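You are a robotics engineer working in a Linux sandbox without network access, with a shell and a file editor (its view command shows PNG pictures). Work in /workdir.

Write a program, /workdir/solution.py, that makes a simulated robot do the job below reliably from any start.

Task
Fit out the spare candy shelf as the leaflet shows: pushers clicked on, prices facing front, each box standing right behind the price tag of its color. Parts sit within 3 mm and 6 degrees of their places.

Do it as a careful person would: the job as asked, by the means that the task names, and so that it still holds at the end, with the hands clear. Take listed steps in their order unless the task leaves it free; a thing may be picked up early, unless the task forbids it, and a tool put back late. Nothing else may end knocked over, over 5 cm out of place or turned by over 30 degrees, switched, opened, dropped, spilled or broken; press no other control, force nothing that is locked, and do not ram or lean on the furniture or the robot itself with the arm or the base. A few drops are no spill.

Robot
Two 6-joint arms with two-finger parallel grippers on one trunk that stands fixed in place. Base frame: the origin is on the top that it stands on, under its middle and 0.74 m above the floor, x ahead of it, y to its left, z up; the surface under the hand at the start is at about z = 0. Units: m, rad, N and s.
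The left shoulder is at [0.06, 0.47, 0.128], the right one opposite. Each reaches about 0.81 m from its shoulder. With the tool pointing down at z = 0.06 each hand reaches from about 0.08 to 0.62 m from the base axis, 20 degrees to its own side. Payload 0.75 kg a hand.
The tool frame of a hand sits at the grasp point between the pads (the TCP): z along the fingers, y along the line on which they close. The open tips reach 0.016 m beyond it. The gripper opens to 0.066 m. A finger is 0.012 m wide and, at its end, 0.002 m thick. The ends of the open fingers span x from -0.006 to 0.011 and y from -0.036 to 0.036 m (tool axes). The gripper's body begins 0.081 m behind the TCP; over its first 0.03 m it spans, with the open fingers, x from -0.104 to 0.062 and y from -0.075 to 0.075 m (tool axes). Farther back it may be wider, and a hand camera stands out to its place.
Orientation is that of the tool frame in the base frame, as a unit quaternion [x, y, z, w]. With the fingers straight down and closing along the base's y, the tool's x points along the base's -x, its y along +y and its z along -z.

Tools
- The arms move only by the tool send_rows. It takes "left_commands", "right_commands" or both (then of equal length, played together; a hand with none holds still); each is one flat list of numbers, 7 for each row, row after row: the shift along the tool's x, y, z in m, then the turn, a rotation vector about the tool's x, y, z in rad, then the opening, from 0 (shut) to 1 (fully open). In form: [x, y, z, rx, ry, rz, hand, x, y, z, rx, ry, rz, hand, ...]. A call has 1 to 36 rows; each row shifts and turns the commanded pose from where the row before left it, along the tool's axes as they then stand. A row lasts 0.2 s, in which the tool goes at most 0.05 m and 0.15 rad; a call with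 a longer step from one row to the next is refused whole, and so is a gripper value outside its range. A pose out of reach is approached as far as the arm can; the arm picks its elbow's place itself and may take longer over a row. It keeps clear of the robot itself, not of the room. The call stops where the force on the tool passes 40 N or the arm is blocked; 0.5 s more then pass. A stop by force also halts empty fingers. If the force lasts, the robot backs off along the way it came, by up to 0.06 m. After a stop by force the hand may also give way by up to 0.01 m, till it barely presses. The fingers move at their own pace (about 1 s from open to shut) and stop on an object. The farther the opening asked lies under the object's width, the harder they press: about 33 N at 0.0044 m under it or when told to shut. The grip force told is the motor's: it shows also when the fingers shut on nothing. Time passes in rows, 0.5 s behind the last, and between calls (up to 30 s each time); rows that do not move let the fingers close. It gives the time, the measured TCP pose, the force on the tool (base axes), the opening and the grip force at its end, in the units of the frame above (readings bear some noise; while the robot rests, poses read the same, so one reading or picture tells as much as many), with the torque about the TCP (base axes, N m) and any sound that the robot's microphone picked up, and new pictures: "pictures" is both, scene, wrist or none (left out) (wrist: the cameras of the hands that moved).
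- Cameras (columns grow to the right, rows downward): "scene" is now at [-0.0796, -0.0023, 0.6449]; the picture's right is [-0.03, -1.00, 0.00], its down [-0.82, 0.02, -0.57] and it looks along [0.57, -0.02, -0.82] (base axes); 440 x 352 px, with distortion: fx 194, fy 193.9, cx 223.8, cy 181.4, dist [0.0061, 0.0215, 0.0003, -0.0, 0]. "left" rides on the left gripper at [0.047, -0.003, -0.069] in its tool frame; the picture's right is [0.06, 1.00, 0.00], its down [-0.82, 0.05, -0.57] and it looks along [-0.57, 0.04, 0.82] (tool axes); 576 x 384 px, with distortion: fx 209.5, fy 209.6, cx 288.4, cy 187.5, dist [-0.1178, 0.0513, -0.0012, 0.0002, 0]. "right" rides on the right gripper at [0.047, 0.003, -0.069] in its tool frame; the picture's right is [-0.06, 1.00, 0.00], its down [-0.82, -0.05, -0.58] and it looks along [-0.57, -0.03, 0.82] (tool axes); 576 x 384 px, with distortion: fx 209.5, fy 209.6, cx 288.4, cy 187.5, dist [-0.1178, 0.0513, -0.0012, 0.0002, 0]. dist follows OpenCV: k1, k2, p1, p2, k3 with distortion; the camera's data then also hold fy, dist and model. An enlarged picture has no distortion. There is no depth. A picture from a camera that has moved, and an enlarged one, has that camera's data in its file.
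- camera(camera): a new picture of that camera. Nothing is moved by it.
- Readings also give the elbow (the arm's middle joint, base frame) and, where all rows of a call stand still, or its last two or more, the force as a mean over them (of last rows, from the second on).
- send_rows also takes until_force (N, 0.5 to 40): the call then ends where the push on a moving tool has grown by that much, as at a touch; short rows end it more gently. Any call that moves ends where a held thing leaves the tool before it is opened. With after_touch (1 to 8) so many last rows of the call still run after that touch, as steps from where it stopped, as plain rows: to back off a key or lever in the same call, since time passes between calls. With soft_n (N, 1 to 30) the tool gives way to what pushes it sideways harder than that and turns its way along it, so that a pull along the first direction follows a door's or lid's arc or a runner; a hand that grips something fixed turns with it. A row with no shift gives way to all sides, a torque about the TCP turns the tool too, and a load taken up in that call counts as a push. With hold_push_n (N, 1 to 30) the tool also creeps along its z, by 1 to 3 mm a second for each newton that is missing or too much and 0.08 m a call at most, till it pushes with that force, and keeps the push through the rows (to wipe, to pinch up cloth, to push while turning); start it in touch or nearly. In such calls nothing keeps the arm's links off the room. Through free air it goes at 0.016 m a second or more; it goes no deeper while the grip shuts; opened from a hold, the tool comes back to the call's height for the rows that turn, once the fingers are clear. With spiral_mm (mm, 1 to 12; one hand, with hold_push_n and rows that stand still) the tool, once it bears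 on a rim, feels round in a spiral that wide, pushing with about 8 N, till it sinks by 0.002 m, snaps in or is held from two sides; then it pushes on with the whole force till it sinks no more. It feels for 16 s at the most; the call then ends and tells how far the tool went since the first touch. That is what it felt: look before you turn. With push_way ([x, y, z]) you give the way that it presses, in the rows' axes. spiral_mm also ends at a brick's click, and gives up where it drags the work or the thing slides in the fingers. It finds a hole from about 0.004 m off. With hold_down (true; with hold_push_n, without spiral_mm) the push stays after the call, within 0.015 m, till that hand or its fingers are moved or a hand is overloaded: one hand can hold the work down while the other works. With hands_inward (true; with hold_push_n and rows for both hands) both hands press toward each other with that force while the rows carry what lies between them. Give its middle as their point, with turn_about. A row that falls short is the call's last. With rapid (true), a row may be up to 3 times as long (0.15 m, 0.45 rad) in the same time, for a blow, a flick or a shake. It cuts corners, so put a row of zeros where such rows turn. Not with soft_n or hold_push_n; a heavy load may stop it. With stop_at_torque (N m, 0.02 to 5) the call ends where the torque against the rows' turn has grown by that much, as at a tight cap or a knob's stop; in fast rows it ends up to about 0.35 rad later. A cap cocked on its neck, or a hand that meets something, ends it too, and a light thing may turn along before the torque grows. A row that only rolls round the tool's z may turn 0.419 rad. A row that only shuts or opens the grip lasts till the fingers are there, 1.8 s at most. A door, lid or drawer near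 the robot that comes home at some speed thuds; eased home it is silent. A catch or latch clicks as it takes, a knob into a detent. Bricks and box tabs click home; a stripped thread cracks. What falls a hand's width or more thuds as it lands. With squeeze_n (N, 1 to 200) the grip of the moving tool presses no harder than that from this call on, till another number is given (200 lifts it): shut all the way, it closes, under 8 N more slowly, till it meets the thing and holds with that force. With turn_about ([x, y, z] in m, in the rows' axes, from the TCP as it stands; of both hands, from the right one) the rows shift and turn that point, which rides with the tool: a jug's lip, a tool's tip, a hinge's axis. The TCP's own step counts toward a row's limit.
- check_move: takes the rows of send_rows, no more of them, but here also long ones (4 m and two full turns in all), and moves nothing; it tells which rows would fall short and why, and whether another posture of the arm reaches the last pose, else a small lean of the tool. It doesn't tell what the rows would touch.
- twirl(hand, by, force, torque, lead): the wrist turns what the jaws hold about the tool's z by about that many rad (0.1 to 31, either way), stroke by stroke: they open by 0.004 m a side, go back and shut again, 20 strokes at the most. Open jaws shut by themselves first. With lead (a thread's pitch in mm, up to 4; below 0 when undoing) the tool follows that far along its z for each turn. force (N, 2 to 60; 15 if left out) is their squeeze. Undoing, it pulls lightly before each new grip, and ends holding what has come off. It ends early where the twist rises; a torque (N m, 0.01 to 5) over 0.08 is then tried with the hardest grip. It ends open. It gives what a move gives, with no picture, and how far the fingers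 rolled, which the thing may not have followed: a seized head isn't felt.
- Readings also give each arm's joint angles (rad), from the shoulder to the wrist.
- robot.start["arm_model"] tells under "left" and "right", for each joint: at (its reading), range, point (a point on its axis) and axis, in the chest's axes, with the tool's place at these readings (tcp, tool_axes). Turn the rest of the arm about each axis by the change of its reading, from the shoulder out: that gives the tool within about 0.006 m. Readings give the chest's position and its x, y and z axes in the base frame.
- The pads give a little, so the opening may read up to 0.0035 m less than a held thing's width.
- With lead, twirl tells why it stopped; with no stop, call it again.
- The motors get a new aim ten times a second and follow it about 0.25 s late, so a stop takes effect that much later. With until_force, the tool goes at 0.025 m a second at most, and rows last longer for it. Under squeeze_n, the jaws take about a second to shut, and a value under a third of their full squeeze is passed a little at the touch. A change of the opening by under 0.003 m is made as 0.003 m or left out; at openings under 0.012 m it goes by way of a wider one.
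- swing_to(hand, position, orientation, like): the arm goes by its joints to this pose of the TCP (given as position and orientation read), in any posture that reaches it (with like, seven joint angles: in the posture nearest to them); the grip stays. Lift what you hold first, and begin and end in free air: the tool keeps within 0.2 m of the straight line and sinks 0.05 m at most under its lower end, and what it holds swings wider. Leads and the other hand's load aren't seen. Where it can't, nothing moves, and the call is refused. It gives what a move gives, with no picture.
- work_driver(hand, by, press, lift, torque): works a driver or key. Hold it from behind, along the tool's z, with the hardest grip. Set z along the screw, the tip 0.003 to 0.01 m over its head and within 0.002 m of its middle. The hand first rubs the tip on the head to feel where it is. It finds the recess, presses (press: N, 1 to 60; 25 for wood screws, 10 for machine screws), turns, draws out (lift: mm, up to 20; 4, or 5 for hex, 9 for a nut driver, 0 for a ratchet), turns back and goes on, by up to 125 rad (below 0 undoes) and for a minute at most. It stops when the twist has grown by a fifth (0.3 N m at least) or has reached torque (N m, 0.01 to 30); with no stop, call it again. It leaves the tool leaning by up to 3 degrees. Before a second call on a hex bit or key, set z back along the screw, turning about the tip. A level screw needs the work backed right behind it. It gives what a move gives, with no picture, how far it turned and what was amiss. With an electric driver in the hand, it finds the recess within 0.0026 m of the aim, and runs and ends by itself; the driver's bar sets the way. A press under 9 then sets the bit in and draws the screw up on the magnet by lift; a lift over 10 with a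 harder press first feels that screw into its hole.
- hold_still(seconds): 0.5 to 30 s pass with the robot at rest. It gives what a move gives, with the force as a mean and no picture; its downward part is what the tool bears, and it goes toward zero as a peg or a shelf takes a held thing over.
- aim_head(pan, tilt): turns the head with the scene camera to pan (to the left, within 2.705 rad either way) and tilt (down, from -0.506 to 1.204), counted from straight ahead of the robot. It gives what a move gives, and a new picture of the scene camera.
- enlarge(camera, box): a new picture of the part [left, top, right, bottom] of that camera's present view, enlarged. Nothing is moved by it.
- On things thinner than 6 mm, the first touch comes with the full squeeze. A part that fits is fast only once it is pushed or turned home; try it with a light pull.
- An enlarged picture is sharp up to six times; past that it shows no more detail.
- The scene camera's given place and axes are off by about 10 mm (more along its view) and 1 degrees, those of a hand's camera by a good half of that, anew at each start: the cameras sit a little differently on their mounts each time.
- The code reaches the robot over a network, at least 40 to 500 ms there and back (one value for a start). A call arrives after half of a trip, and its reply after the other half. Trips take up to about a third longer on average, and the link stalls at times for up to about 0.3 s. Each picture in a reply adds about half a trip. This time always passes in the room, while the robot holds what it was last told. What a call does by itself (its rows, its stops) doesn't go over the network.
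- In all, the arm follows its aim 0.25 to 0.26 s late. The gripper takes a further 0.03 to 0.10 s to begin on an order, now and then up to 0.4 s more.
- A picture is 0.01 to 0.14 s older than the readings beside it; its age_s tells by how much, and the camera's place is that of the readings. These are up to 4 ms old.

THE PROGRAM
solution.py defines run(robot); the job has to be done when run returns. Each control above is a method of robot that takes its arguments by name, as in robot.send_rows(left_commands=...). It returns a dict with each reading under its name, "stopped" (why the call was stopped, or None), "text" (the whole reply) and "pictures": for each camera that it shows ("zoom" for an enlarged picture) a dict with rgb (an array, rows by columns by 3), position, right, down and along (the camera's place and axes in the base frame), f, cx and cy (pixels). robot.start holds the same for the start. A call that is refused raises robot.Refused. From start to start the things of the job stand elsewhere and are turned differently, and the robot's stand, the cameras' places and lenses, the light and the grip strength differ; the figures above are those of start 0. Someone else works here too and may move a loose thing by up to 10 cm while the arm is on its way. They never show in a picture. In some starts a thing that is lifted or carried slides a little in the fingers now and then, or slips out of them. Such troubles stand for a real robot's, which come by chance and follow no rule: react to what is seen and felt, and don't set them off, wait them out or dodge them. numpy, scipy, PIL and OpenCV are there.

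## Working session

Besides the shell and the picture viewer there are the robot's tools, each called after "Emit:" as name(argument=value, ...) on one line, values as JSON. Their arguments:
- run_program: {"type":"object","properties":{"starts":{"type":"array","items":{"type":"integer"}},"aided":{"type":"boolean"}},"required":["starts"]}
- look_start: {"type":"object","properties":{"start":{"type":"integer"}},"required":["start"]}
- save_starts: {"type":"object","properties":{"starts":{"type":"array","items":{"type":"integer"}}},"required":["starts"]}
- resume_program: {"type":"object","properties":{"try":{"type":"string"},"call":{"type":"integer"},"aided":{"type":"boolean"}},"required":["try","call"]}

Start 0 reads:
clock: 0.0
left_position: [0.3419, 0.0836, 0.2156]
left_orientation: [0.004, 1.0, 0.01, -0.007]
left_wrist_force: [-0.3, -0.5, -0.7]
left_torque: [-0.01, 0.01, 0.01]
left_grip_width: 0.066
left_gripper_force: 0.0
left_joint angles: [0.941, 0.461, 0.0, 0.96, 0.0, 1.747, 0.932]
left_elbow: [0.1699, 0.319, 0.3701]
right_position: [0.3504, -0.2278, 0.2494]
right_orientation: [-0.002, 1.0, -0.008, -0.008]
right_wrist_force: [-0.1, -0.1, -0.8]
right_torque: [0.0, -0.02, 0.02]
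right_grip_width: 0.066
right_gripper_force: 0.0
right_joint angles: [0.696, 0.082, 0.0, 1.398, -0.002, 1.682, 0.691]
right_elbow: [0.124, -0.4157, 0.4219]
chest position: [-0.0001, -0.0002, 0.1281]
chest axes: [[1.0, 0.0, 0.0], [0.0, 1.0, 0.0], [0.0, 0.0, 1.0]]
head pan, tilt: [-0.03, 0.965]
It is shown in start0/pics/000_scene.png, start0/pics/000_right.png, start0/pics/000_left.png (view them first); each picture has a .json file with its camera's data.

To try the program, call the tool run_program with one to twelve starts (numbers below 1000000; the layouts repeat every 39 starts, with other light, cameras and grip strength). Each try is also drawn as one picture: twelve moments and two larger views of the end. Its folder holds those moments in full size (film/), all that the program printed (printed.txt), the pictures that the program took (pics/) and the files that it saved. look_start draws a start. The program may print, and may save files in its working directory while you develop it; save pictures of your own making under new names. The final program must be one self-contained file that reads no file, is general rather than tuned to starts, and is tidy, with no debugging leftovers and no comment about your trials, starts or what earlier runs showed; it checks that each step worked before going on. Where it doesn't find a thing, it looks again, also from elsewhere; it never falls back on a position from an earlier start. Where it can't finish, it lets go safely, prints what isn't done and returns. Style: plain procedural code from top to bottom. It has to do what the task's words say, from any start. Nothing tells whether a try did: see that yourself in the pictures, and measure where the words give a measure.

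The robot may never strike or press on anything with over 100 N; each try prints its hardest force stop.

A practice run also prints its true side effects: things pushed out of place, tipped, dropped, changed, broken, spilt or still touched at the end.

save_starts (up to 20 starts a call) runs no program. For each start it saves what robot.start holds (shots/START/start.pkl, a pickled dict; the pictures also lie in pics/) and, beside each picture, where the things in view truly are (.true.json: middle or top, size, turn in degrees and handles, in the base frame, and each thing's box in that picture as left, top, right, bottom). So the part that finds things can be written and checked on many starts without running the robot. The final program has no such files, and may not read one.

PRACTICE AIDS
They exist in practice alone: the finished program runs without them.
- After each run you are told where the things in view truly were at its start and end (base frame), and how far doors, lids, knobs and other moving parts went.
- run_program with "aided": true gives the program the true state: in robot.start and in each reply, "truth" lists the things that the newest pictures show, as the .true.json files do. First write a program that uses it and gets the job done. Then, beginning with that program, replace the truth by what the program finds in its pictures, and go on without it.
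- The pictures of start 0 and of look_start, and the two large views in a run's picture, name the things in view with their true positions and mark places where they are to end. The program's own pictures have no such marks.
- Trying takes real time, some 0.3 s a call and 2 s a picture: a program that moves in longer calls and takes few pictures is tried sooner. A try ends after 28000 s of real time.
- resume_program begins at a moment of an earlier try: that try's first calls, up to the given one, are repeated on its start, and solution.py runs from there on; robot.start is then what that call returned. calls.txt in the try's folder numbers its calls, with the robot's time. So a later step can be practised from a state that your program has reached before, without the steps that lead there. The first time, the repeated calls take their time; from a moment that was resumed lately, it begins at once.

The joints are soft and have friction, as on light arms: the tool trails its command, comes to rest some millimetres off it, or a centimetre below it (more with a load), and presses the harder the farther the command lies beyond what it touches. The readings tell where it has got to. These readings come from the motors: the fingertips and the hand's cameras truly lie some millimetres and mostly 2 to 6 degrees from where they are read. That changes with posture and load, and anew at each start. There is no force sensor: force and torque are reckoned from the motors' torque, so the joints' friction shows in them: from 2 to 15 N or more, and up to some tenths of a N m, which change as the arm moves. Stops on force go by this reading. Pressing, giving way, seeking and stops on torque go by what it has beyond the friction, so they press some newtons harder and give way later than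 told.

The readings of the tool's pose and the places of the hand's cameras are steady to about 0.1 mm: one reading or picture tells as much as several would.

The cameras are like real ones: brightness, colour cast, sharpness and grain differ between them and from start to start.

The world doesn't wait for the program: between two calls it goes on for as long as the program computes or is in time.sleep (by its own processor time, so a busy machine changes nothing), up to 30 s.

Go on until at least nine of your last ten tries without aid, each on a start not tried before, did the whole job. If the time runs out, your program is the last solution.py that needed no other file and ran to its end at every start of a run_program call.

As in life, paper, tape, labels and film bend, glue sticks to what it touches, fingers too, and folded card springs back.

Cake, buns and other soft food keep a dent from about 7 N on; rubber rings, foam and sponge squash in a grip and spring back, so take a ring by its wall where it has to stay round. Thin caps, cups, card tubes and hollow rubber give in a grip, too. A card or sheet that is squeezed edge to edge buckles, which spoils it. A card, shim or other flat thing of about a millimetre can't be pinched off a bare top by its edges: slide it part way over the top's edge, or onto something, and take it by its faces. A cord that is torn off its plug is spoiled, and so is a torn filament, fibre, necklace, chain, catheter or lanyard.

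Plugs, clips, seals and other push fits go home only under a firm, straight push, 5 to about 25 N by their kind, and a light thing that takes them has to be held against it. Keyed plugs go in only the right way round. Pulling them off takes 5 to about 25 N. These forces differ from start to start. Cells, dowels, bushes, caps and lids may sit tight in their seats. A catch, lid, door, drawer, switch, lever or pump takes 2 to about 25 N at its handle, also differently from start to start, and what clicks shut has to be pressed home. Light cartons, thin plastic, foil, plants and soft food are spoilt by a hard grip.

```bash
cd /workdir; ls -laR . | head -50; cat start0/pics/*.json; nproc; free -g; python3 -c "import cv2, numpy, scipy; print(cv2.__version__, numpy.__version__, scipy.__version__)"; pip list 2>/dev/null
```

```text
.:
total 16
drwxr-xr-x  4 agent agent 4096 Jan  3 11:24 .
drwxr-xr-x 22 root  root  4096 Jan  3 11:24 ..
drwxr-xr-x  2 agent agent 4096 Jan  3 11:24 pics
drwxr-xr-x  3 agent agent 4096 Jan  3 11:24 start0

./pics:
total 8
drwxr-xr-x 2 agent agent 4096 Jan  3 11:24 .
drwxr-xr-x 4 agent agent 4096 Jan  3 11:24 ..

./start0:
total 12
drwxr-xr-x 3 agent agent 4096 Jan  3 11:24 .
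drwxr-xr-x 4 agent agent 4096 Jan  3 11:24 ..
drwxr-xr-x 2 agent agent 4096 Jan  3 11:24 pics

./start0/pics:
total 888
drwxr-xr-x 2 agent agent   4096 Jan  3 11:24 .
drwxr-xr-x 3 agent agent   4096 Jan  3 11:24 ..
-rw-r--r-- 1 agent agent    277 Jan  1  1970 000_left.json
-rw-r--r-- 1 agent agent 293154 Jan  1  1970 000_left.png
-rw-r--r-- 1 agent agent    280 Jan  1  1970 000_right.json
-rw-r--r-- 1 agent agent 343213 Jan  1  1970 000_right.png
-rw-r--r-- 1 agent agent    276 Jan  1  1970 000_scene.json
-rw-r--r-- 1 agent agent 248776 Jan  1  1970 000_scene.png
{"position": [0.2956, 0.0792, 0.2847], "right": [-0.0535, 0.9984, 0.0222], "down": [0.8246, 0.0316, 0.5649], "along": [0.5632, 0.0486, -0.8249], "f": 209.5, "cx": 288.4, "cy": 187.5, "fy": 209.6, "dist": [-0.1178, 0.0513, -0.0012, 0.0002, 0], "model": "radial", "age_s": 0.049}{"position": [0.3043, -0.2225, 0.3177], "right": [0.0543, 0.9984, -0.0146], "down": [0.8249, -0.0366, 0.5641], "along": [0.5627, -0.0427, -0.8256], "f": 209.5, "cx": 288.4, "cy": 187.5, "fy": 209.6, "dist": [-0.1178, 0.0513, -0.0012, 0.0002, 0], "model": "radial", "age_s": 0.051}{"position": [-0.0796, -0.0023, 0.6449], "right": [-0.0293, -0.9996, 0.0], "down": [-0.8214, 0.0241, -0.5699], "along": [0.5696, -0.0167, -0.8217], "f": 194.0, "cx": 223.8, "cy": 181.4, "fy": 193.9, "dist": [0.0061, 0.0215, 0.0003, -0.0, 0], "model": "radial", "age_s": 0.039}2
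               total        used        free      shared  buff/cache   available
Mem:               3           0           3           0           0           3
Swap:              0           0           0
4.12.0 2.3.5 1.16.1
```

View /workdir/start0/pics/000_scene.png

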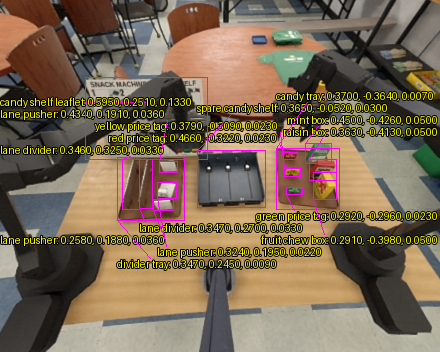

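View /workdir/start0/pics/000_right.png

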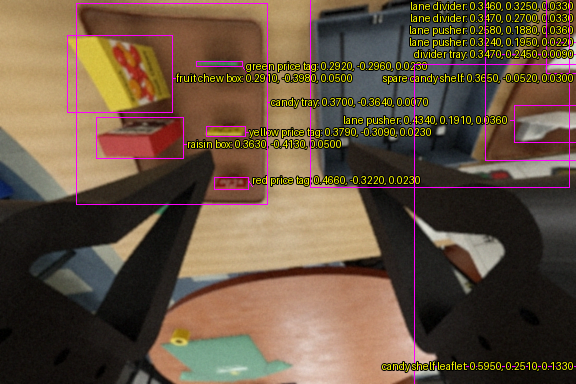

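View /workdir/start0/pics/000_left.png

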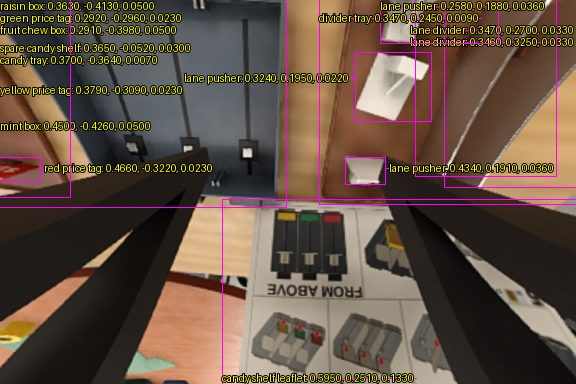

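Emit:
save_starts(starts=[0,1,2,3,4,5,6,7,8,9,10,11,12,13,14,15,16,17,18,19])

```text
shots/0: start.pkl, pics/000_scene.true.json, pics/000_right.true.json, pics/000_left.true.json
shots/1: start.pkl, pics/000_scene.true.json, pics/000_right.true.json, pics/000_left.true.json
shots/2: start.pkl, pics/000_scene.true.json, pics/000_right.true.json, pics/000_left.true.json
shots/3: start.pkl, pics/000_scene.true.json, pics/000_right.true.json, pics/000_left.true.json
shots/4: start.pkl, pics/000_scene.true.json, pics/000_right.true.json, pics/000_left.true.json
shots/5: start.pkl, pics/000_scene.true.json, pics/000_right.true.json, pics/000_left.true.json
shots/6: start.pkl, pics/000_scene.true.json, pics/000_right.true.json, pics/000_left.true.json
shots/7: start.pkl, pics/000_scene.true.json, pics/000_right.true.json, pics/000_left.true.json
shots/8: start.pkl, pics/000_scene.true.json, pics/000_right.true.json, pics/000_left.true.json
shots/9: start.pkl, pics/000_scene.true.json, pics/000_right.true.json, pics/000_left.true.json
shots/10: start.pkl, pics/000_scene.true.json, pics/000_right.true.json, pics/000_left.true.json
shots/11: start.pkl, pics/000_scene.true.json, pics/000_right.true.json, pics/000_left.true.json
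shots/12: start.pkl, pics/000_scene.true.json, pics/000_right.true.json, pics/000_left.true.json
shots/13: start.pkl, pics/000_scene.true.json, pics/000_right.true.json, pics/000_left.true.json
shots/14: start.pkl, pics/000_scene.true.json, pics/000_right.true.json, pics/000_left.true.json
shots/15: start.pkl, pics/000_scene.true.json, pics/000_right.true.json, pics/000_left.true.json
shots/16: start.pkl, pics/000_scene.true.json, pics/000_right.true.json, pics/000_left.true.json
shots/17: start.pkl, pics/000_scene.true.json, pics/000_right.true.json, pics/000_left.true.json
shots/18: start.pkl, pics/000_scene.true.json, pics/000_right.true.json, pics/000_left.true.json
shots/19: start.pkl, pics/000_scene.true.json, pics/000_right.true.json, pics/000_left.true.json
```

Emit:
look_start(start=1)

```text
clock: 0.0
left_position: [0.3697, 0.1931, 0.2164]
left_orientation: [0.004, 1.0, 0.008, -0.009]
left_wrist_force: [-0.1, -0.7, 0.2]
left_torque: [0.0, 0.0, 0.01]
left_grip_width: 0.066
left_gripper_force: 0.1
left_joint angles: [0.73, 0.208, 0.0, 1.339, 0.0, 1.618, 0.723]
left_elbow: [0.1499, 0.3901, 0.4089]
right_position: [0.2724, -0.09, 0.2166]
right_orientation: [-0.005, 1.0, -0.01, -0.007]
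right_wrist_force: [-0.7, -0.9, -1.2]
right_torque: [-0.02, -0.04, -0.02]
right_grip_width: 0.066
right_gripper_force: 0.1
right_joint angles: [1.061, 0.281, 0.0, 1.236, 0.002, 1.649, 1.049]
right_elbow: [0.1281, -0.347, 0.4002]
chest position: [0.0002, -0.0001, 0.128]
chest axes: [[1.0, -0.0002, 0.0], [0.0002, 1.0, 0.0], [0.0, 0.0, 1.0]]
head pan, tilt: [-0.124, 0.93]
pictures: runs/002_start1/pics/000_scene.png, runs/002_start1/pics/000_right.png, runs/002_start1/pics/000_left.png
```

```bash
cd /workdir; ls -R shots/0 runs; cat shots/0/pics/000_scene.true.json; echo; cat shots/0/pics/000_left.true.json; python3 -c "
import pickle
d=pickle.load(open('shots/0/start.pkl','rb'))
for k,v in d.items():
    if k=='pictures':
        for c,p in v.items(): print(c,{a:(b if a!='rgb' else b.shape) for a,b in p.items()})
    else: print(k,':',v)
"
```

```text
runs:
002_start1

runs/002_start1:
pics

runs/002_start1/pics:
000_left.json
000_left.png
000_right.json
000_right.png
000_scene.json
000_scene.png

shots/0:
pics
start.pkl

shots/0/pics:
000_left.json
000_left.png
000_left.true.json
000_right.json
000_right.png
000_right.true.json
000_scene.json
000_scene.png
000_scene.true.json
{"time_s": 0.0, "things": [{"name": "lane divider", "centre": [0.346, 0.325, 0.033], "size": [0.003, 0.199, 0.058], "yaw": -89.0, "tilt": 0, "foot_top_z": [0.004, 0.062], "box": [122, 159, 139, 209]}, {"name": "lane divider", "centre": [0.347, 0.27, 0.033], "size": [0.003, 0.199, 0.058], "yaw": -89.0, "tilt": 0, "foot_top_z": [0.004, 0.062], "box": [139, 159, 152, 208]}, {"name": "red price tag", "centre": [0.466, -0.322, 0.023], "size": [0.05, 0.003, 0.038], "yaw": -99.0, "tilt": 0, "foot_top_z": [0.004, 0.042], "box": [283, 152, 297, 159]}, {"name": "raisin box", "centre": [0.363, -0.413, 0.05],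 "size": [0.062, 0.026, 0.092], "yaw": -99.0, "tilt": 0, "foot_top_z": [0.004, 0.096], "box": [309, 159, 336, 180]}, {"name": "green price tag", "centre": [0.292, -0.296, 0.023], "size": [0.05, 0.003, 0.038], "yaw": -99.0, "tilt": 0, "foot_top_z": [0.004, 0.042], "box": [286, 187, 302, 194]}, {"name": "mint box", "centre": [0.45, -0.426, 0.05], "size": [0.062, 0.026, 0.092], "yaw": -99.0, "tilt": 0, "foot_top_z": [0.004, 0.096], "box": [305, 143, 331, 163]}, {"name": "yellow price tag", "centre": [0.379, -0.309, 0.023], "size": [0.05, 0.003, 0.038], "yaw": -99.0, "tilt": 0, "foot_top_z": [0.004, 0.042], "box": [284, 168, 300, 176]}, {"name": "fruit chew box", "centre": [0.291, -0.398, 0.05], "size": [0.062, 0.026, 0.092], "yaw": -178.0, "tilt": 0, "foot_top_z": [0.004, 0.096], "box": [313, 172, 336, 199]}, {"name": "lane pusher", "centre": [0.258, 0.188, 0.036], "size": [0.056, 0.036, 0.064], "yaw": -89.0, "tilt": 0, "foot_top_z": [0.004, 0.068], "box": [153, 199, 173, 210]}, {"name": "lane pusher", "centre": [0.324, 0.195, 0.022], "size": [0.056, 0.036, 0.064], "yaw": 79.0, "tilt": 90, "foot_top_z": [0.004, 0.04], "box": [157, 182, 176, 198]}, {"name": "lane pusher", "centre": [0.434, 0.191, 0.036], "size": [0.056, 0.036, 0.064], "yaw": -89.0, "tilt": 0, "foot_top_z": [0.004, 0.068], "box": [159, 161, 177, 172]}, {"name": "spare candy shelf", "centre": [0.365, -0.052, 0.03], "size": [0.246, 0.236, 0.06], "yaw": -89.0, "tilt": 0, "foot_top_z": [0.0, 0.06], "box": [197, 150, 265, 207]}, {"name": "divider tray", "centre": [0.347, 0.245, 0.009], "size": [0.22, 0.28, 0.018], "yaw": -89.0, "tilt": 0, "foot_top_z": [0.0, 0.018], "box": [117, 157, 184, 220]}, {"name": "candy tray", "centre": [0.37, -0.364, 0.007], "size": [0.22, 0.28, 0.014], "yaw": -99.0, "tilt": 0, "foot_top_z":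 [0.0, 0.014], "box": [276, 148, 339, 209]}, {"name": "candy shelf leaflet", "centre": [0.595, 0.251, 0.133], "size": [0.42, 0.193, 0.265], "yaw": -89.0, "tilt": 0, "foot_top_z": [0.0, 0.265], "box": [85, 77, 207, 159]}]}
{"time_s": 0.0, "things": [{"name": "lane divider", "centre": [0.346, 0.325, 0.033], "size": [0.003, 0.199, 0.058], "yaw": -89.0, "tilt": 0, "foot_top_z": [0.004, 0.062], "box": [444, -42, 685, 187]}, {"name": "lane divider", "centre": [0.347, 0.27, 0.033], "size": [0.003, 0.199, 0.058], "yaw": -89.0, "tilt": 0, "foot_top_z": [0.004, 0.062], "box": [415, -14, 556, 176]}, {"name": "red price tag", "centre": [0.466, -0.322, 0.023], "size": [0.05, 0.003, 0.038], "yaw": -99.0, "tilt": 0, "foot_top_z": [0.004, 0.042], "box": [-67, 157, 40, 180]}, {"name": "raisin box", "centre": [0.363, -0.413, 0.05], "size": [0.062, 0.026, 0.092], "yaw": -99.0, "tilt": 0, "foot_top_z": [0.004, 0.096], "box": [-1232, -178, -179, 96]}, {"name": "green price tag", "centre": [0.292, -0.296, 0.023], "size": [0.05, 0.003, 0.038], "yaw": -99.0, "tilt": 0, "foot_top_z": [0.004, 0.042], "box": [-757, -252, -116, -18]}, {"name": "mint box", "centre": [0.45, -0.426, 0.05], "size": [0.062, 0.026, 0.092], "yaw": -99.0, "tilt": 0, "foot_top_z": [0.004, 0.096], "box": [-1127, 44, -63, 209]}, {"name": "yellow price tag", "centre": [0.379, -0.309, 0.023], "size": [0.05, 0.003, 0.038], "yaw": -99.0, "tilt": 0, "foot_top_z": [0.004, 0.042], "box": [-215, 65, -3, 112]}, {"name": "fruit chew box", "centre": [0.291, -0.398, 0.05], "size": [0.062, 0.026, 0.092], "yaw": -178.0, "tilt": 0, "foot_top_z": [0.004, 0.096], "box": [-1578, -645, -419, -61]}, {"name": "lane pusher", "centre": [0.258, 0.188, 0.036], "size": [0.056, 0.036, 0.064], "yaw": -89.0, "tilt": 0, "foot_top_z": [0.004, 0.068], "box":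 [380, -44, 498, 43]}, {"name": "lane pusher", "centre": [0.324, 0.195, 0.022], "size": [0.056, 0.036, 0.064], "yaw": 79.0, "tilt": 90, "foot_top_z": [0.004, 0.04], "box": [355, 52, 431, 121]}, {"name": "lane pusher", "centre": [0.434, 0.191, 0.036], "size": [0.056, 0.036, 0.064], "yaw": -89.0, "tilt": 0, "foot_top_z": [0.004, 0.068], "box": [345, 157, 385, 184]}, {"name": "spare candy shelf", "centre": [0.365, -0.052, 0.03], "size": [0.246, 0.236, 0.06], "yaw": -89.0, "tilt": 0, "foot_top_z": [0.0, 0.06], "box": [-115, -107, 286, 207]}, {"name": "divider tray", "centre": [0.347, 0.245, 0.009], "size": [0.22, 0.28, 0.018], "yaw": -89.0, "tilt": 0, "foot_top_z": [0.0, 0.018], "box": [319, -176, 742, 204]}, {"name": "candy tray", "centre": [0.37, -0.364, 0.007], "size": [0.22, 0.28, 0.014], "yaw": -99.0, "tilt": 0, "foot_top_z": [0.0, 0.014], "box": [-1835, -960, 70, 197]}, {"name": "candy shelf leaflet", "centre": [0.595, 0.251, 0.133], "size": [0.42, 0.193, 0.265], "yaw": -89.0, "tilt": 0, "foot_top_z": [0.0, 0.265], "box": [222, 199, 887, 726]}]}stopped : None
text : clock: 0.0
left_position: [0.3419, 0.0836, 0.2156]
left_orientation: [0.004, 1.0, 0.01, -0.007]
left_wrist_force: [-0.3, -0.5, -0.7]
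left_torque: [-0.01, 0.01, 0.01]
left_grip_width: 0.066
left_gripper_force: 0.0
left_joint angles: [0.941, 0.461, 0.0, 0.96, 0.0, 1.747, 0.932]
left_elbow: [0.1699, 0.319, 0.3701]
right_position: [0.3504, -0.2278, 0.2494]
right_orientation: [-0.002, 1.0, -0.008, -0.008]
right_wrist_force: [-0.1, -0.1, -0.8]
right_torque: [0.0, -0.02, 0.02]
right_grip_width: 0.066
right_gripper_force: 0.0
right_joint angles: [0.696, 0.082, 0.0, 1.398, -0.002, 1.682, 0.691]
right_elbow: [0.124, -0.4157, 0.4219]
chest position: [-0.0001, -0.0002, 0.1281]
chest axes: [[1.0, 0.0, 0.0], [0.0, 1.0, 0.0], [0.0, 0.0, 1.0]]
head pan, tilt: [-0.03, 0.965]
clock : 0.0
left_position : [0.3419, 0.0836, 0.2156]
left_orientation : [0.004, 1.0, 0.01, -0.007]
left_wrist_force : [-0.3, -0.5, -0.7]
left_torque : [-0.01, 0.01, 0.01]
left_grip_width : 0.066
left_gripper_force : 0.0
left_joint angles : [0.941, 0.461, 0.0, 0.96, 0.0, 1.747, 0.932]
left_elbow : [0.1699, 0.319, 0.3701]
right_position : [0.3504, -0.2278, 0.2494]
right_orientation : [-0.002, 1.0, -0.008, -0.008]
right_wrist_force : [-0.1, -0.1, -0.8]
right_torque : [0.0, -0.02, 0.02]
right_grip_width : 0.066
right_gripper_force : 0.0
right_joint angles : [0.696, 0.082, 0.0, 1.398, -0.002, 1.682, 0.691]
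right_elbow : [0.124, -0.4157, 0.4219]
chest position : [-0.0001, -0.0002, 0.1281]
chest axes : [[1.0, 0.0, 0.0], [0.0, 1.0, 0.0], [0.0, 0.0, 1.0]]
head pan, tilt : [-0.03, 0.965]
scene {'position': array([-0.0796, -0.0023,  0.6449]), 'right': array([-0.0293, -0.9996,  0.    ]), 'down': array([-0.8214,  0.0241, -0.5699]), 'along': array([ 0.5696, -0.0167, -0.8217]), 'f': 194.0, 'cx': 223.8, 'cy': 181.4, 'fy': 193.9, 'dist': array([ 0.0061,  0.0215,  0.0003, -0.    ,  0.    ]), 'model': 'radial', 'age_s': 0.039, 'rgb': (352, 440, 3)}
right {'position': array([ 0.3043, -0.2225,  0.3177]), 'right': array([ 0.0543,  0.9984, -0.0146]), 'down': array([ 0.8249, -0.0366,  0.5641]), 'along': array([ 0.5627, -0.0427, -0.8256]), 'f': 209.5, 'cx': 288.4, 'cy': 187.5, 'fy': 209.6, 'dist': array([-0.1178,  0.0513, -0.0012,  0.0002,  0.    ]), 'model': 'radial', 'age_s': 0.051, 'rgb': (384, 576, 3)}
left {'position': array([0.2956, 0.0792, 0.2847]), 'right': array([-0.0535,  0.9984,  0.0222]), 'down': array([0.8246, 0.0316, 0.5649]), 'along': array([ 0.5632,  0.0486, -0.8249]), 'f': 209.5, 'cx': 288.4, 'cy': 187.5, 'fy': 209.6, 'dist': array([-0.1178,  0.0513, -0.0012,  0.0002,  0.    ]), 'model': 'radial', 'age_s': 0.049, 'rgb': (384, 576, 3)}
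arm_model : {'left': {'at': [0.94021, 0.46077, 0.0, 0.95958, 0.0007, 1.7462, 0.93113], 'range': [[-3.05433, 3.05433], [-1.81514, 1.22173], [0.0, 0.0], [0.03491, 3.10669], [-3.05433, 3.05433], [-1.8326, 2.19911], [-3.05433, 3.05433]], 'point': [[0.06, 0.47, -0.048], [0.06, 0.47, 0.0], [0.06, 0.47, 0.0], [0.1701, 0.3192, 0.2423], [0.2867, 0.1595, 0.2723], [0.345, 0.0796, 0.2872], [0.3434, 0.0817, 0.1825]], 'axis': [[0.0, 0.0, -1.0], [0.8076, 0.5897, 0.0], [0.0, 0.0, 0.0], [0.8076, 0.5897, 0.0], [-0.583, 0.7985, -0.1499], [0.8077, 0.5896, -0.0007], [0.0153, -0.0198, 0.9997]], 'slides': [False, False, False, False, False, False, False], 'tcp': [0.342, 0.0836, 0.0876], 'tool_axes': [[-0.9999, 0.0082, 0.0147], [0.0084, 0.9998, 0.0197], [-0.0145, 0.0198, -0.9997]]}, 'right': {'at': [0.69586, 0.08168, 0.0, 1.39871, -0.00157, 1.68337, 0.69132], 'range': [[-3.05433, 3.05433], [-1.81514, 1.22173], [0.0, 0.0], [0.03491, 3.10669], [-3.05433, 3.05433], [-1.8326, 2.19911], [-3.05433, 3.05433]], 'point': [[0.06, -0.47, -0.048], [0.06, -0.47, 0.0], [0.06, -0.47, 0.0], [0.1244, -0.4163, 0.2942], [0.2772, -0.2886, 0.3122], [0.3537, -0.2247, 0.3212], [0.352, -0.2264, 0.2165]], 'axis': [[0.0, 0.0, 1.0], [-0.641, 0.7675, 0.0], [0.0, 0.0, 0.0], [-0.641, 0.7675, 0.0], [0.7644, 0.6384, 0.0902], [-0.6409, 0.7676, -0.0016], [-0.016, -0.0155, -0.9998]], 'slides': [False, False, False, False, False, False, False], 'tcp': [0.3506, -0.2278, 0.1215], 'tool_axes': [[-0.9999, -0.0034, 0.0152], [-0.0036, 0.9999, -0.0154], [-0.0152, -0.0155, -0.9998]]}}
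```

View /workdir/runs/002_start1/pics/000_scene.png

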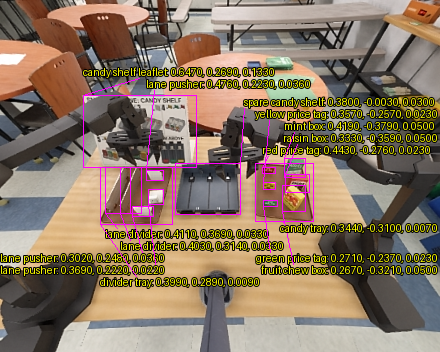

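Emit:
save_starts(starts=[20,21,22,23,24,25,26,27,28,29,30,31,32,33,34,35,36,37,38])

```text
shots/20: start.pkl, pics/000_scene.true.json, pics/000_right.true.json, pics/000_left.true.json
shots/21: start.pkl, pics/000_scene.true.json, pics/000_right.true.json, pics/000_left.true.json
shots/22: start.pkl, pics/000_scene.true.json, pics/000_right.true.json, pics/000_left.true.json
shots/23: start.pkl, pics/000_scene.true.json, pics/000_right.true.json, pics/000_left.true.json
shots/24: start.pkl, pics/000_scene.true.json, pics/000_right.true.json, pics/000_left.true.json
shots/25: start.pkl, pics/000_scene.true.json, pics/000_right.true.json, pics/000_left.true.json
shots/26: start.pkl, pics/000_scene.true.json, pics/000_right.true.json, pics/000_left.true.json
shots/27: start.pkl, pics/000_scene.true.json, pics/000_right.true.json, pics/000_left.true.json
shots/28: start.pkl, pics/000_scene.true.json, pics/000_right.true.json, pics/000_left.true.json
shots/29: start.pkl, pics/000_scene.true.json, pics/000_right.true.json, pics/000_left.true.json
shots/30: start.pkl, pics/000_scene.true.json, pics/000_right.true.json, pics/000_left.true.json
shots/31: start.pkl, pics/000_scene.true.json, pics/000_right.true.json, pics/000_left.true.json
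shots/32: start.pkl, pics/000_scene.true.json, pics/000_right.true.json, pics/000_left.true.json
shots/33: start.pkl, pics/000_scene.true.json, pics/000_right.true.json, pics/000_left.true.json
shots/34: start.pkl, pics/000_scene.true.json, pics/000_right.true.json, pics/000_left.true.json
shots/35: start.pkl, pics/000_scene.true.json, pics/000_right.true.json, pics/000_left.true.json
shots/36: start.pkl, pics/000_scene.true.json, pics/000_right.true.json, pics/000_left.true.json
shots/37: start.pkl, pics/000_scene.true.json, pics/000_right.true.json, pics/000_left.true.json
shots/38: start.pkl, pics/000_scene.true.json, pics/000_right.true.json, pics/000_left.true.json
```

```bash
cd /workdir; python3 -c "
import json,glob
for s in range(20):
    t=json.load(open(f'shots/{s}/pics/000_scene.true.json'))['things']
    print('--',s)
    for o in sorted(t,key=lambda o:(o['name'][-5:],o['centre'][0])):
        if s<4: print('  ',o['name'],o['centre'],o['size'],o['yaw'],o['tilt'],o['foot_top_z'])
"
```

```text
-- 0
   divider tray [0.347, 0.245, 0.009] [0.22, 0.28, 0.018] -89.0 0 [0.0, 0.018]
   candy tray [0.37, -0.364, 0.007] [0.22, 0.28, 0.014] -99.0 0 [0.0, 0.014]
   candy shelf leaflet [0.595, 0.251, 0.133] [0.42, 0.193, 0.265] -89.0 0 [0.0, 0.265]
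   green price tag [0.292, -0.296, 0.023] [0.05, 0.003, 0.038] -99.0 0 [0.004, 0.042]
   yellow price tag [0.379, -0.309, 0.023] [0.05, 0.003, 0.038] -99.0 0 [0.004, 0.042]
   red price tag [0.466, -0.322, 0.023] [0.05, 0.003, 0.038] -99.0 0 [0.004, 0.042]
   raisin box [0.363, -0.413, 0.05] [0.062, 0.026, 0.092] -99.0 0 [0.004, 0.096]
   spare candy shelf [0.365, -0.052, 0.03] [0.246, 0.236, 0.06] -89.0 0 [0.0, 0.06]
   mint box [0.45, -0.426, 0.05] [0.062, 0.026, 0.092] -99.0 0 [0.004, 0.096]
   lane pusher [0.258, 0.188, 0.036] [0.056, 0.036, 0.064] -89.0 0 [0.004, 0.068]
   lane pusher [0.324, 0.195, 0.022] [0.056, 0.036, 0.064] 79.0 90 [0.004, 0.04]
   lane pusher [0.434, 0.191, 0.036] [0.056, 0.036, 0.064] -89.0 0 [0.004, 0.068]
   lane divider [0.346, 0.325, 0.033] [0.003, 0.199, 0.058] -89.0 0 [0.004, 0.062]
   lane divider [0.347, 0.27, 0.033] [0.003, 0.199, 0.058] -89.0 0 [0.004, 0.062]
   fruit chew box [0.291, -0.398, 0.05] [0.062, 0.026, 0.092] -178.0 0 [0.004, 0.096]
-- 1
   candy tray [0.344, -0.31, 0.007] [0.22, 0.28, 0.014] -103.0 0 [0.0, 0.014]
   divider tray [0.399, 0.289, 0.009] [0.22, 0.28, 0.018] -98.0 0 [0.0, 0.018]
   candy shelf leaflet [0.647, 0.269, 0.133] [0.42, 0.193, 0.265] -96.0 0 [0.0, 0.265]
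   green price tag [0.271, -0.237, 0.023] [0.05, 0.003, 0.038] -103.0 0 [0.004, 0.042]
   yellow price tag [0.357, -0.257, 0.023] [0.05, 0.003, 0.038] -103.0 0 [0.004, 0.042]
   red price tag [0.443, -0.276, 0.023] [0.05, 0.003, 0.038] -103.0 0 [0.004, 0.042]
   raisin box [0.333, -0.359, 0.05] [0.062, 0.026, 0.092] -103.0 0 [0.004, 0.096]
   spare candy shelf [0.38, -0.003, 0.03] [0.246, 0.236, 0.06] -96.0 0 [0.0, 0.06]
   mint box [0.419, -0.379, 0.05] [0.062, 0.026, 0.092] -103.0 0 [0.004, 0.096]
   lane pusher [0.302, 0.248, 0.036] [0.056, 0.036, 0.064] -98.0 0 [0.004, 0.068]
   lane pusher [0.369, 0.222, 0.022] [0.056, 0.036, 0.064] 92.0 90 [0.004, 0.04]
   lane pusher [0.476, 0.223, 0.036] [0.056, 0.036, 0.064] -98.0 0 [0.004, 0.068]
   lane divider [0.403, 0.314, 0.033] [0.003, 0.199, 0.058] -98.0 0 [0.004, 0.062]
   lane divider [0.411, 0.369, 0.033] [0.003, 0.199, 0.058] -98.0 0 [0.004, 0.062]
   fruit chew box [0.267, -0.321, 0.05] [0.062, 0.026, 0.092] 28.0 0 [0.004, 0.096]
-- 2
   candy tray [0.246, -0.278, 0.007] [0.22, 0.28, 0.014] -108.0 0 [0.0, 0.014]
   divider tray [0.324, 0.284, 0.009] [0.22, 0.28, 0.018] -101.0 0 [0.0, 0.018]
   candy shelf leaflet [0.582, 0.253, 0.133] [0.42, 0.193, 0.265] -101.0 0 [0.0, 0.265]
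   green price tag [0.179, -0.199, 0.023] [0.05, 0.003, 0.038] -108.0 0 [0.004, 0.042]
   yellow price tag [0.263, -0.226, 0.023] [0.05, 0.003, 0.038] -108.0 0 [0.004, 0.042]
   red price tag [0.346, -0.253, 0.023] [0.05, 0.003, 0.038] -108.0 0 [0.004, 0.042]
   raisin box [0.246, -0.319, 0.05] [0.062, 0.026, 0.092] 176.0 0 [0.004, 0.096]
   spare candy shelf [0.293, 0.005, 0.03] [0.246, 0.236, 0.06] -101.0 0 [0.0, 0.06]
   mint box [0.314, -0.353, 0.05] [0.062, 0.026, 0.092] -108.0 0 [0.004, 0.096]
   lane pusher [0.225, 0.248, 0.036] [0.056, 0.036, 0.064] -101.0 0 [0.004, 0.068]
   lane pusher [0.311, 0.231, 0.036] [0.056, 0.036, 0.064] -101.0 0 [0.004, 0.068]
   lane pusher [0.375, 0.235, 0.022] [0.056, 0.036, 0.064] -125.0 90 [0.004, 0.04]
   lane divider [0.329, 0.309, 0.033] [0.003, 0.199, 0.058] -101.0 0 [0.004, 0.062]
   lane divider [0.34, 0.362, 0.033] [0.003, 0.199, 0.058] -101.0 0 [0.004, 0.062]
   fruit chew box [0.147, -0.299, 0.05] [0.062, 0.026, 0.092] -108.0 0 [0.004, 0.096]
-- 3
   divider tray [0.324, 0.324, 0.009] [0.22, 0.28, 0.018] -82.0 0 [0.0, 0.018]
   candy tray [0.329, -0.276, 0.007] [0.22, 0.28, 0.014] -96.0 0 [0.0, 0.014]
   candy shelf leaflet [0.586, 0.295, 0.133] [0.42, 0.193, 0.265] -92.0 0 [0.0, 0.265]
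   green price tag [0.248, -0.212, 0.023] [0.05, 0.003, 0.038] -96.0 0 [0.004, 0.042]
   yellow price tag [0.335, -0.221, 0.023] [0.05, 0.003, 0.038] -96.0 0 [0.004, 0.042]
   red price tag [0.423, -0.231, 0.023] [0.05, 0.003, 0.038] -96.0 0 [0.004, 0.042]
   raisin box [0.308, -0.338, 0.05] [0.062, 0.026, 0.092] 66.0 0 [0.004, 0.096]
   spare candy shelf [0.342, 0.002, 0.03] [0.246, 0.236, 0.06] -92.0 0 [0.0, 0.06]
   mint box [0.411, -0.335, 0.05] [0.062, 0.026, 0.092] -96.0 0 [0.004, 0.096]
   lane pusher [0.243, 0.257, 0.036] [0.056, 0.036, 0.064] -82.0 0 [0.004, 0.068]
   lane pusher [0.342, 0.256, 0.022] [0.056, 0.036, 0.064] 20.0 90 [0.004, 0.04]
   lane pusher [0.417, 0.282, 0.036] [0.056, 0.036, 0.064] -82.0 0 [0.004, 0.068]
   lane divider [0.313, 0.403, 0.033] [0.003, 0.199, 0.058] -82.0 0 [0.004, 0.062]
   lane divider [0.321, 0.349, 0.033] [0.003, 0.199, 0.058] -82.0 0 [0.004, 0.062]
   fruit chew box [0.236, -0.316, 0.05] [0.062, 0.026, 0.092] -96.0 0 [0.004, 0.096]
-- 4
-- 5
-- 6
-- 7
-- 8
-- 9
-- 10
-- 11
-- 12
-- 13
-- 14
-- 15
-- 16
-- 17
-- 18
-- 19
```

```bash
cd /workdir; python3 -c "
import json,glob
for s in range(39):
    t=json.load(open(f'shots/{s}/pics/000_scene.true.json'))['things']
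    g=lambda n:[o for o in t if n in o['name']]
    f=lambda o:'%.2f %.2f %4d'%(o['centre'][0],o['centre'][1],o['yaw'])
    print(s,'sh',f(g('spare')[0]),'| dt',f(g('divider tray')[0]),'| ct',f(g('candy tray')[0]),'| lf',f(g('leaflet')[0]),'| P',[(int(o['yaw']),o['tilt']) for o in g('pusher')],'B',[(o['name'][:3],int(o['yaw']),o['tilt']) for o in g('box')],'T',[(o['name'][:3],int(o['yaw']),o['tilt']) for o in g('tag')], len(t))
"
cat > solution.py <<'E'
import numpy as np, pickle
from scipy.spatial.transform import Rotation as R
from PIL import Image
def run(robot):
    r=robot.swing_to(hand='left',position=[0.15,0.50,0.30],orientation=[0,1,0,0])
    print(r['text'])
    r=robot.swing_to(hand='right',position=[0.25,-0.55,0.30],orientation=[0,1,0,0])
    print(r['text'])
    r=robot.camera(camera='scene')
    print(r['text'])
    for b in [[80,70,215,170],[85,75,150,125],[145,75,210,125],[85,115,150,165],[145,115,210,165],[190,145,270,212],[110,150,190,225],[270,135,345,212]]:
        r=robot.enlarge(camera='scene',box=b)
        print(r['text'],{k:(v if k!='rgb' else v.shape) for k,v in r['pictures']['zoom'].items()})
E
```

```text
0 sh 0.36 -0.05  -89 | dt 0.35 0.24  -89 | ct 0.37 -0.36  -99 | lf 0.59 0.25  -89 | P [(-89, 0), (79, 90), (-89, 0)] B [('rai', -99, 0), ('min', -99, 0), ('fru', -178, 0)] T [('red', -99, 0), ('gre', -99, 0), ('yel', -99, 0)] 15
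1 sh 0.38 -0.00  -96 | dt 0.40 0.29  -98 | ct 0.34 -0.31 -103 | lf 0.65 0.27  -96 | P [(-98, 0), (92, 90), (-98, 0)] B [('rai', -103, 0), ('min', -103, 0), ('fru', 28, 0)] T [('red', -103, 0), ('gre', -103, 0), ('yel', -103, 0)] 15
2 sh 0.29 0.01 -101 | dt 0.32 0.28 -101 | ct 0.25 -0.28 -108 | lf 0.58 0.25 -101 | P [(-101, 0), (-101, 0), (-125, 90)] B [('rai', 176, 0), ('min', -108, 0), ('fru', -108, 0)] T [('red', -108, 0), ('gre', -108, 0), ('yel', -108, 0)] 15
3 sh 0.34 0.00  -92 | dt 0.32 0.32  -82 | ct 0.33 -0.28  -96 | lf 0.59 0.29  -92 | P [(-82, 0), (20, 90), (-82, 0)] B [('rai', 66, 0), ('min', -96, 0), ('fru', -96, 0)] T [('red', -96, 0), ('gre', -96, 0), ('yel', -96, 0)] 15
4 sh 0.37 -0.05  -92 | dt 0.35 0.23  -89 | ct 0.40 -0.35  -96 | lf 0.62 0.24  -92 | P [(88, 90), (-89, 0), (-59, 90)] B [('rai', 30, 0), ('min', -96, 0), ('fru', -5, 0)] T [('red', -96, 0), ('gre', -96, 0), ('yel', -96, 0)] 15
5 sh 0.33 -0.06  -89 | dt 0.29 0.24  -82 | ct 0.34 -0.35  -74 | lf 0.56 0.24  -89 | P [(-82, 0), (-82, 0), (-82, 0)] B [('rai', 106, 0), ('min', -74, 0), ('fru', -74, 0)] T [('red', -74, 0), ('gre', -74, 0), ('yel', -74, 0)] 15
6 sh 0.38 0.01  -97 | dt 0.39 0.27  -97 | ct 0.34 -0.28  -90 | lf 0.64 0.28  -97 | P [(-97, 0), (10, 90), (-97, 0)] B [('rai', 26, 0), ('min', -90, 0), ('fru', -90, 0)] T [('red', -90, 0), ('gre', -90, 0), ('yel', -90, 0)] 15
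7 sh 0.36 -0.07  -96 | dt 0.36 0.22  -97 | ct 0.34 -0.38  -98 | lf 0.63 0.20  -96 | P [(-97, 0), (-97, 0), (-97, 0)] B [('rai', -98, 0), ('min', 178, 0), ('fru', -98, 0)] T [('red', -98, 0), ('gre', -98, 0), ('yel', -98, 0)] 15
8 sh 0.36 0.01 -102 | dt 0.39 0.28 -105 | ct 0.29 -0.26 -102 | lf 0.65 0.26 -102 | P [(166, 90), (-105, 0), (49, 90)] B [('rai', 65, 0), ('min', -102, 0), ('fru', 61, 0)] T [('red', -102, 0), ('gre', -102, 0), ('yel', -102, 0)] 15
9 sh 0.33 0.02 -103 | dt 0.38 0.29 -105 | ct 0.29 -0.25 -105 | lf 0.63 0.26 -103 | P [(-105, 0), (73, 90), (-105, 0)] B [('rai', -138, 0), ('min', -105, 0), ('fru', -105, 0)] T [('red', -105, 0), ('gre', -105, 0), ('yel', -105, 0)] 15
10 sh 0.38 -0.04  -90 | dt 0.37 0.22  -94 | ct 0.40 -0.36  -86 | lf 0.62 0.26  -90 | P [(-94, 0), (-94, 0), (-94, 0)] B [('rai', -86, 0), ('min', -86, 0), ('fru', -86, 0)] T [('red', -86, 0), ('gre', -86, 0), ('yel', -86, 0)] 15
11 sh 0.31 0.00 -102 | dt 0.34 0.26 -106 | ct 0.31 -0.29  -89 | lf 0.60 0.25 -102 | P [(73, 90), (72, 90), (-105, 90)] B [('rai', -89, 0), ('min', -131, 0), ('fru', -89, 0)] T [('red', -89, 0), ('gre', -89, 0), ('yel', -89, 0)] 15
12 sh 0.26 -0.04  -81 | dt 0.18 0.26  -75 | ct 0.34 -0.30  -79 | lf 0.44 0.29  -81 | P [(-75, 0), (91, 90), (19, 90)] B [('rai', 159, 0), ('min', -79, 0), ('fru', -79, 0)] T [('red', -79, 0), ('gre', -79, 0), ('yel', -79, 0)] 15
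13 sh 0.32 -0.02  -78 | dt 0.23 0.26  -83 | ct 0.40 -0.35  -67 | lf 0.48 0.32  -78 | P [(-5, 90), (-83, 0), (-83, 0)] B [('rai', -67, 0), ('min', -67, 0), ('fru', 91, 0)] T [('red', -67, 0), ('gre', -67, 0), ('yel', -67, 0)] 15
14 sh 0.38 -0.06  -95 | dt 0.37 0.24  -98 | ct 0.39 -0.36 -106 | lf 0.63 0.21  -95 | P [(52, 90), (-15, 90), (-98, 0)] B [('rai', 84, 0), ('min', 125, 0), ('fru', -106, 0)] T [('red', -106, 0), ('gre', -106, 0), ('yel', -106, 0)] 15
15 sh 0.33 0.03  -88 | dt 0.30 0.31  -82 | ct 0.36 -0.28  -70 | lf 0.55 0.34  -88 | P [(-9, 90), (141, 90), (172, 90)] B [('rai', -70, 0), ('min', -70, 0), ('fru', -38, 0)] T [('red', -70, 0), ('gre', -70, 0), ('yel', -70, 0)] 15
16 sh 0.38 -0.06  -91 | dt 0.37 0.23  -91 | ct 0.41 -0.36 -102 | lf 0.62 0.24  -91 | P [(-91, 0), (140, 90), (-91, 0)] B [('rai', -102, 0), ('min', -30, 0), ('fru', -102, 0)] T [('red', -102, 0), ('gre', -102, 0), ('yel', -102, 0)] 15
17 sh 0.37 -0.11  -97 | dt 0.39 0.18  -90 | ct 0.34 -0.40  -81 | lf 0.65 0.16  -97 | P [(-21, 90), (-127, 90), (-90, 0)] B [('rai', -81, 0), ('min', -81, 0), ('fru', -81, 0)] T [('red', -81, 0), ('gre', -81, 0), ('yel', -81, 0)] 15
18 sh 0.35 -0.06  -99 | dt 0.36 0.20  -98 | ct 0.35 -0.34 -111 | lf 0.63 0.20  -99 | P [(-98, 0), (-98, 0), (-13, 90)] B [('rai', 4, 0), ('min', -111, 0), ('fru', -111, 0)] T [('red', -111, 0), ('gre', -111, 0), ('yel', -111, 0)] 15
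19 sh 0.32 -0.03  -91 | dt 0.30 0.24 -100 | ct 0.32 -0.35  -90 | lf 0.56 0.26  -91 | P [(-100, 0), (180, 90), (-100, 0)] B [('rai', -36, 0), ('min', -90, 0), ('fru', -90, 0)] T [('red', -90, 0), ('gre', -90, 0), ('yel', -90, 0)] 15
20 sh 0.38 -0.04  -87 | dt 0.34 0.27  -94 | ct 0.43 -0.36  -72 | lf 0.60 0.27  -87 | P [(-94, 0), (-94, 0), (-94, 0)] B [('rai', -72, 0), ('min', -72, 0), ('fru', -72, 0)] T [('red', -72, 0), ('gre', -72, 0), ('yel', -72, 0)] 15
21 sh 0.34 0.06  -89 | dt 0.31 0.36  -91 | ct 0.39 -0.24 -103 | lf 0.57 0.37  -89 | P [(-91, 0), (165, 90), (98, 90)] B [('rai', -146, 0), ('min', 4, 0), ('fru', -103, 0)] T [('red', -103, 0), ('gre', -103, 0), ('yel', -103, 0)] 15
22 sh 0.34 0.03  -83 | dt 0.28 0.30  -81 | ct 0.39 -0.28  -94 | lf 0.54 0.36  -83 | P [(-81, 0), (-24, 90), (-87, 90)] B [('rai', -94, 0), ('min', -94, 0), ('fru', -94, 0)] T [('red', -94, 0), ('gre', -94, 0), ('yel', -94, 0)] 15
23 sh 0.33 -0.05  -85 | dt 0.27 0.24  -82 | ct 0.37 -0.36  -90 | lf 0.54 0.27  -85 | P [(-82, 0), (-82, 0), (-82, 0)] B [('rai', -45, 0), ('min', -54, 0), ('fru', -90, 0)] T [('red', -90, 0), ('gre', -90, 0), ('yel', -90, 0)] 15
24 sh 0.35 -0.01  -76 | dt 0.26 0.27  -81 | ct 0.43 -0.29  -66 | lf 0.51 0.34  -76 | P [(-81, 0), (-81, 0), (-81, 0)] B [('rai', 97, 0), ('min', 89, 0), ('fru', -66, 0)] T [('red', -66, 0), ('gre', -66, 0), ('yel', -66, 0)] 15
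25 sh 0.34 0.03 -102 | dt 0.37 0.35 -100 | ct 0.27 -0.29 -106 | lf 0.63 0.27 -102 | P [(171, 90), (-100, 0), (154, 90)] B [('rai', 133, 0), ('min', 29, 0), ('fru', -106, 0)] T [('red', -106, 0), ('gre', -106, 0), ('yel', -106, 0)] 15
26 sh 0.37 -0.00  -81 | dt 0.29 0.29  -79 | ct 0.41 -0.28  -94 | lf 0.55 0.32  -81 | P [(-79, 0), (-4, 90), (-79, 0)] B [('rai', -94, 0), ('min', -94, 0), ('fru', 113, 0)] T [('red', -94, 0), ('gre', -94, 0), ('yel', -94, 0)] 15
27 sh 0.35 -0.02  -97 | dt 0.36 0.28 -100 | ct 0.34 -0.31 -111 | lf 0.61 0.25  -97 | P [(-100, 0), (-100, 0), (-100, 0)] B [('rai', -35, 0), ('min', -111, 0), ('fru', -111, 0)] T [('red', -111, 0), ('gre', -111, 0), ('yel', -111, 0)] 15
28 sh 0.38 -0.05  -86 | dt 0.34 0.23  -97 | ct 0.40 -0.31  -90 | lf 0.60 0.27  -86 | P [(-97, 0), (-97, 0), (-169, 90)] B [('rai', 147, 0), ('min', -90, 0), ('fru', -90, 0)] T [('red', -90, 0), ('gre', -90, 0), ('yel', -90, 0)] 15
29 sh 0.32 -0.07  -89 | dt 0.29 0.22  -89 | ct 0.35 -0.39  -97 | lf 0.55 0.24  -89 | P [(-89, 0), (179, 90), (-89, 0)] B [('rai', -176, 0), ('min', -97, 0), ('fru', -97, 0)] T [('red', -97, 0), ('gre', -97, 0), ('yel', -97, 0)] 15
30 sh 0.37 0.02  -85 | dt 0.33 0.31  -87 | ct 0.43 -0.27  -99 | lf 0.58 0.34  -85 | P [(112, 90), (111, 90), (-87, 0)] B [('rai', -99, 0), ('min', -99, 0), ('fru', -99, 0)] T [('red', -99, 0), ('gre', -99, 0), ('yel', -99, 0)] 15
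31 sh 0.36 0.03  -92 | dt 0.34 0.29  -97 | ct 0.37 -0.27  -73 | lf 0.60 0.32  -92 | P [(-175, 90), (-97, 0), (-97, 0)] B [('rai', -73, 0), ('min', -88, 0), ('fru', -162, 0)] T [('red', -73, 0), ('gre', -73, 0), ('yel', -73, 0)] 15
32 sh 0.35 -0.07  -90 | dt 0.32 0.26  -94 | ct 0.36 -0.39  -72 | lf 0.58 0.23  -90 | P [(-6, 90), (-94, 0), (-109, 90)] B [('rai', -128, 0), ('min', -72, 0), ('fru', -72, 0)] T [('red', -72, 0), ('gre', -72, 0), ('yel', -72, 0)] 15
33 sh 0.29 -0.01 -103 | dt 0.33 0.26 -101 | ct 0.26 -0.27 -101 | lf 0.58 0.24 -103 | P [(-101, 0), (-101, 0), (167, 90)] B [('rai', -101, 0), ('min', 23, 0), ('fru', -101, 0)] T [('red', -101, 0), ('gre', -101, 0), ('yel', -101, 0)] 15
34 sh 0.36 0.03 -102 | dt 0.38 0.29 -100 | ct 0.33 -0.28  -90 | lf 0.65 0.27 -102 | P [(154, 90), (-100, 0), (-100, 0)] B [('rai', -90, 0), ('min', -90, 0), ('fru', -90, 0)] T [('red', -90, 0), ('gre', -90, 0), ('yel', -90, 0)] 15
35 sh 0.30 0.00  -78 | dt 0.23 0.25  -78 | ct 0.39 -0.31  -71 | lf 0.47 0.34  -78 | P [(-164, 90), (-167, 90), (-68, 90)] B [('rai', -155, 0), ('min', -71, 0), ('fru', -71, 0)] T [('red', -71, 0), ('gre', -71, 0), ('yel', -71, 0)] 15
36 sh 0.36 -0.03  -81 | dt 0.30 0.23  -81 | ct 0.39 -0.29  -83 | lf 0.54 0.31  -81 | P [(-81, 0), (-81, 0), (-91, 90)] B [('rai', -83, 0), ('min', 14, 0), ('fru', 49, 0)] T [('red', -83, 0), ('gre', -83, 0), ('yel', -83, 0)] 15
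37 sh 0.38 -0.03  -93 | dt 0.36 0.28  -81 | ct 0.40 -0.35  -97 | lf 0.63 0.26  -93 | P [(-81, 0), (-81, 0), (-81, 0)] B [('rai', -97, 0), ('min', -97, 0), ('fru', -97, 0)] T [('red', -97, 0), ('gre', -97, 0), ('yel', -97, 0)] 15
38 sh 0.33 -0.02  -94 | dt 0.33 0.26  -95 | ct 0.33 -0.31  -89 | lf 0.58 0.26  -94 | P [(-95, 0), (-95, 0), (-95, 0)] B [('rai', -43, 0), ('min', -89, 0), ('fru', 86, 0)] T [('red', -89, 0), ('gre', -89, 0), ('yel', -89, 0)] 15
```

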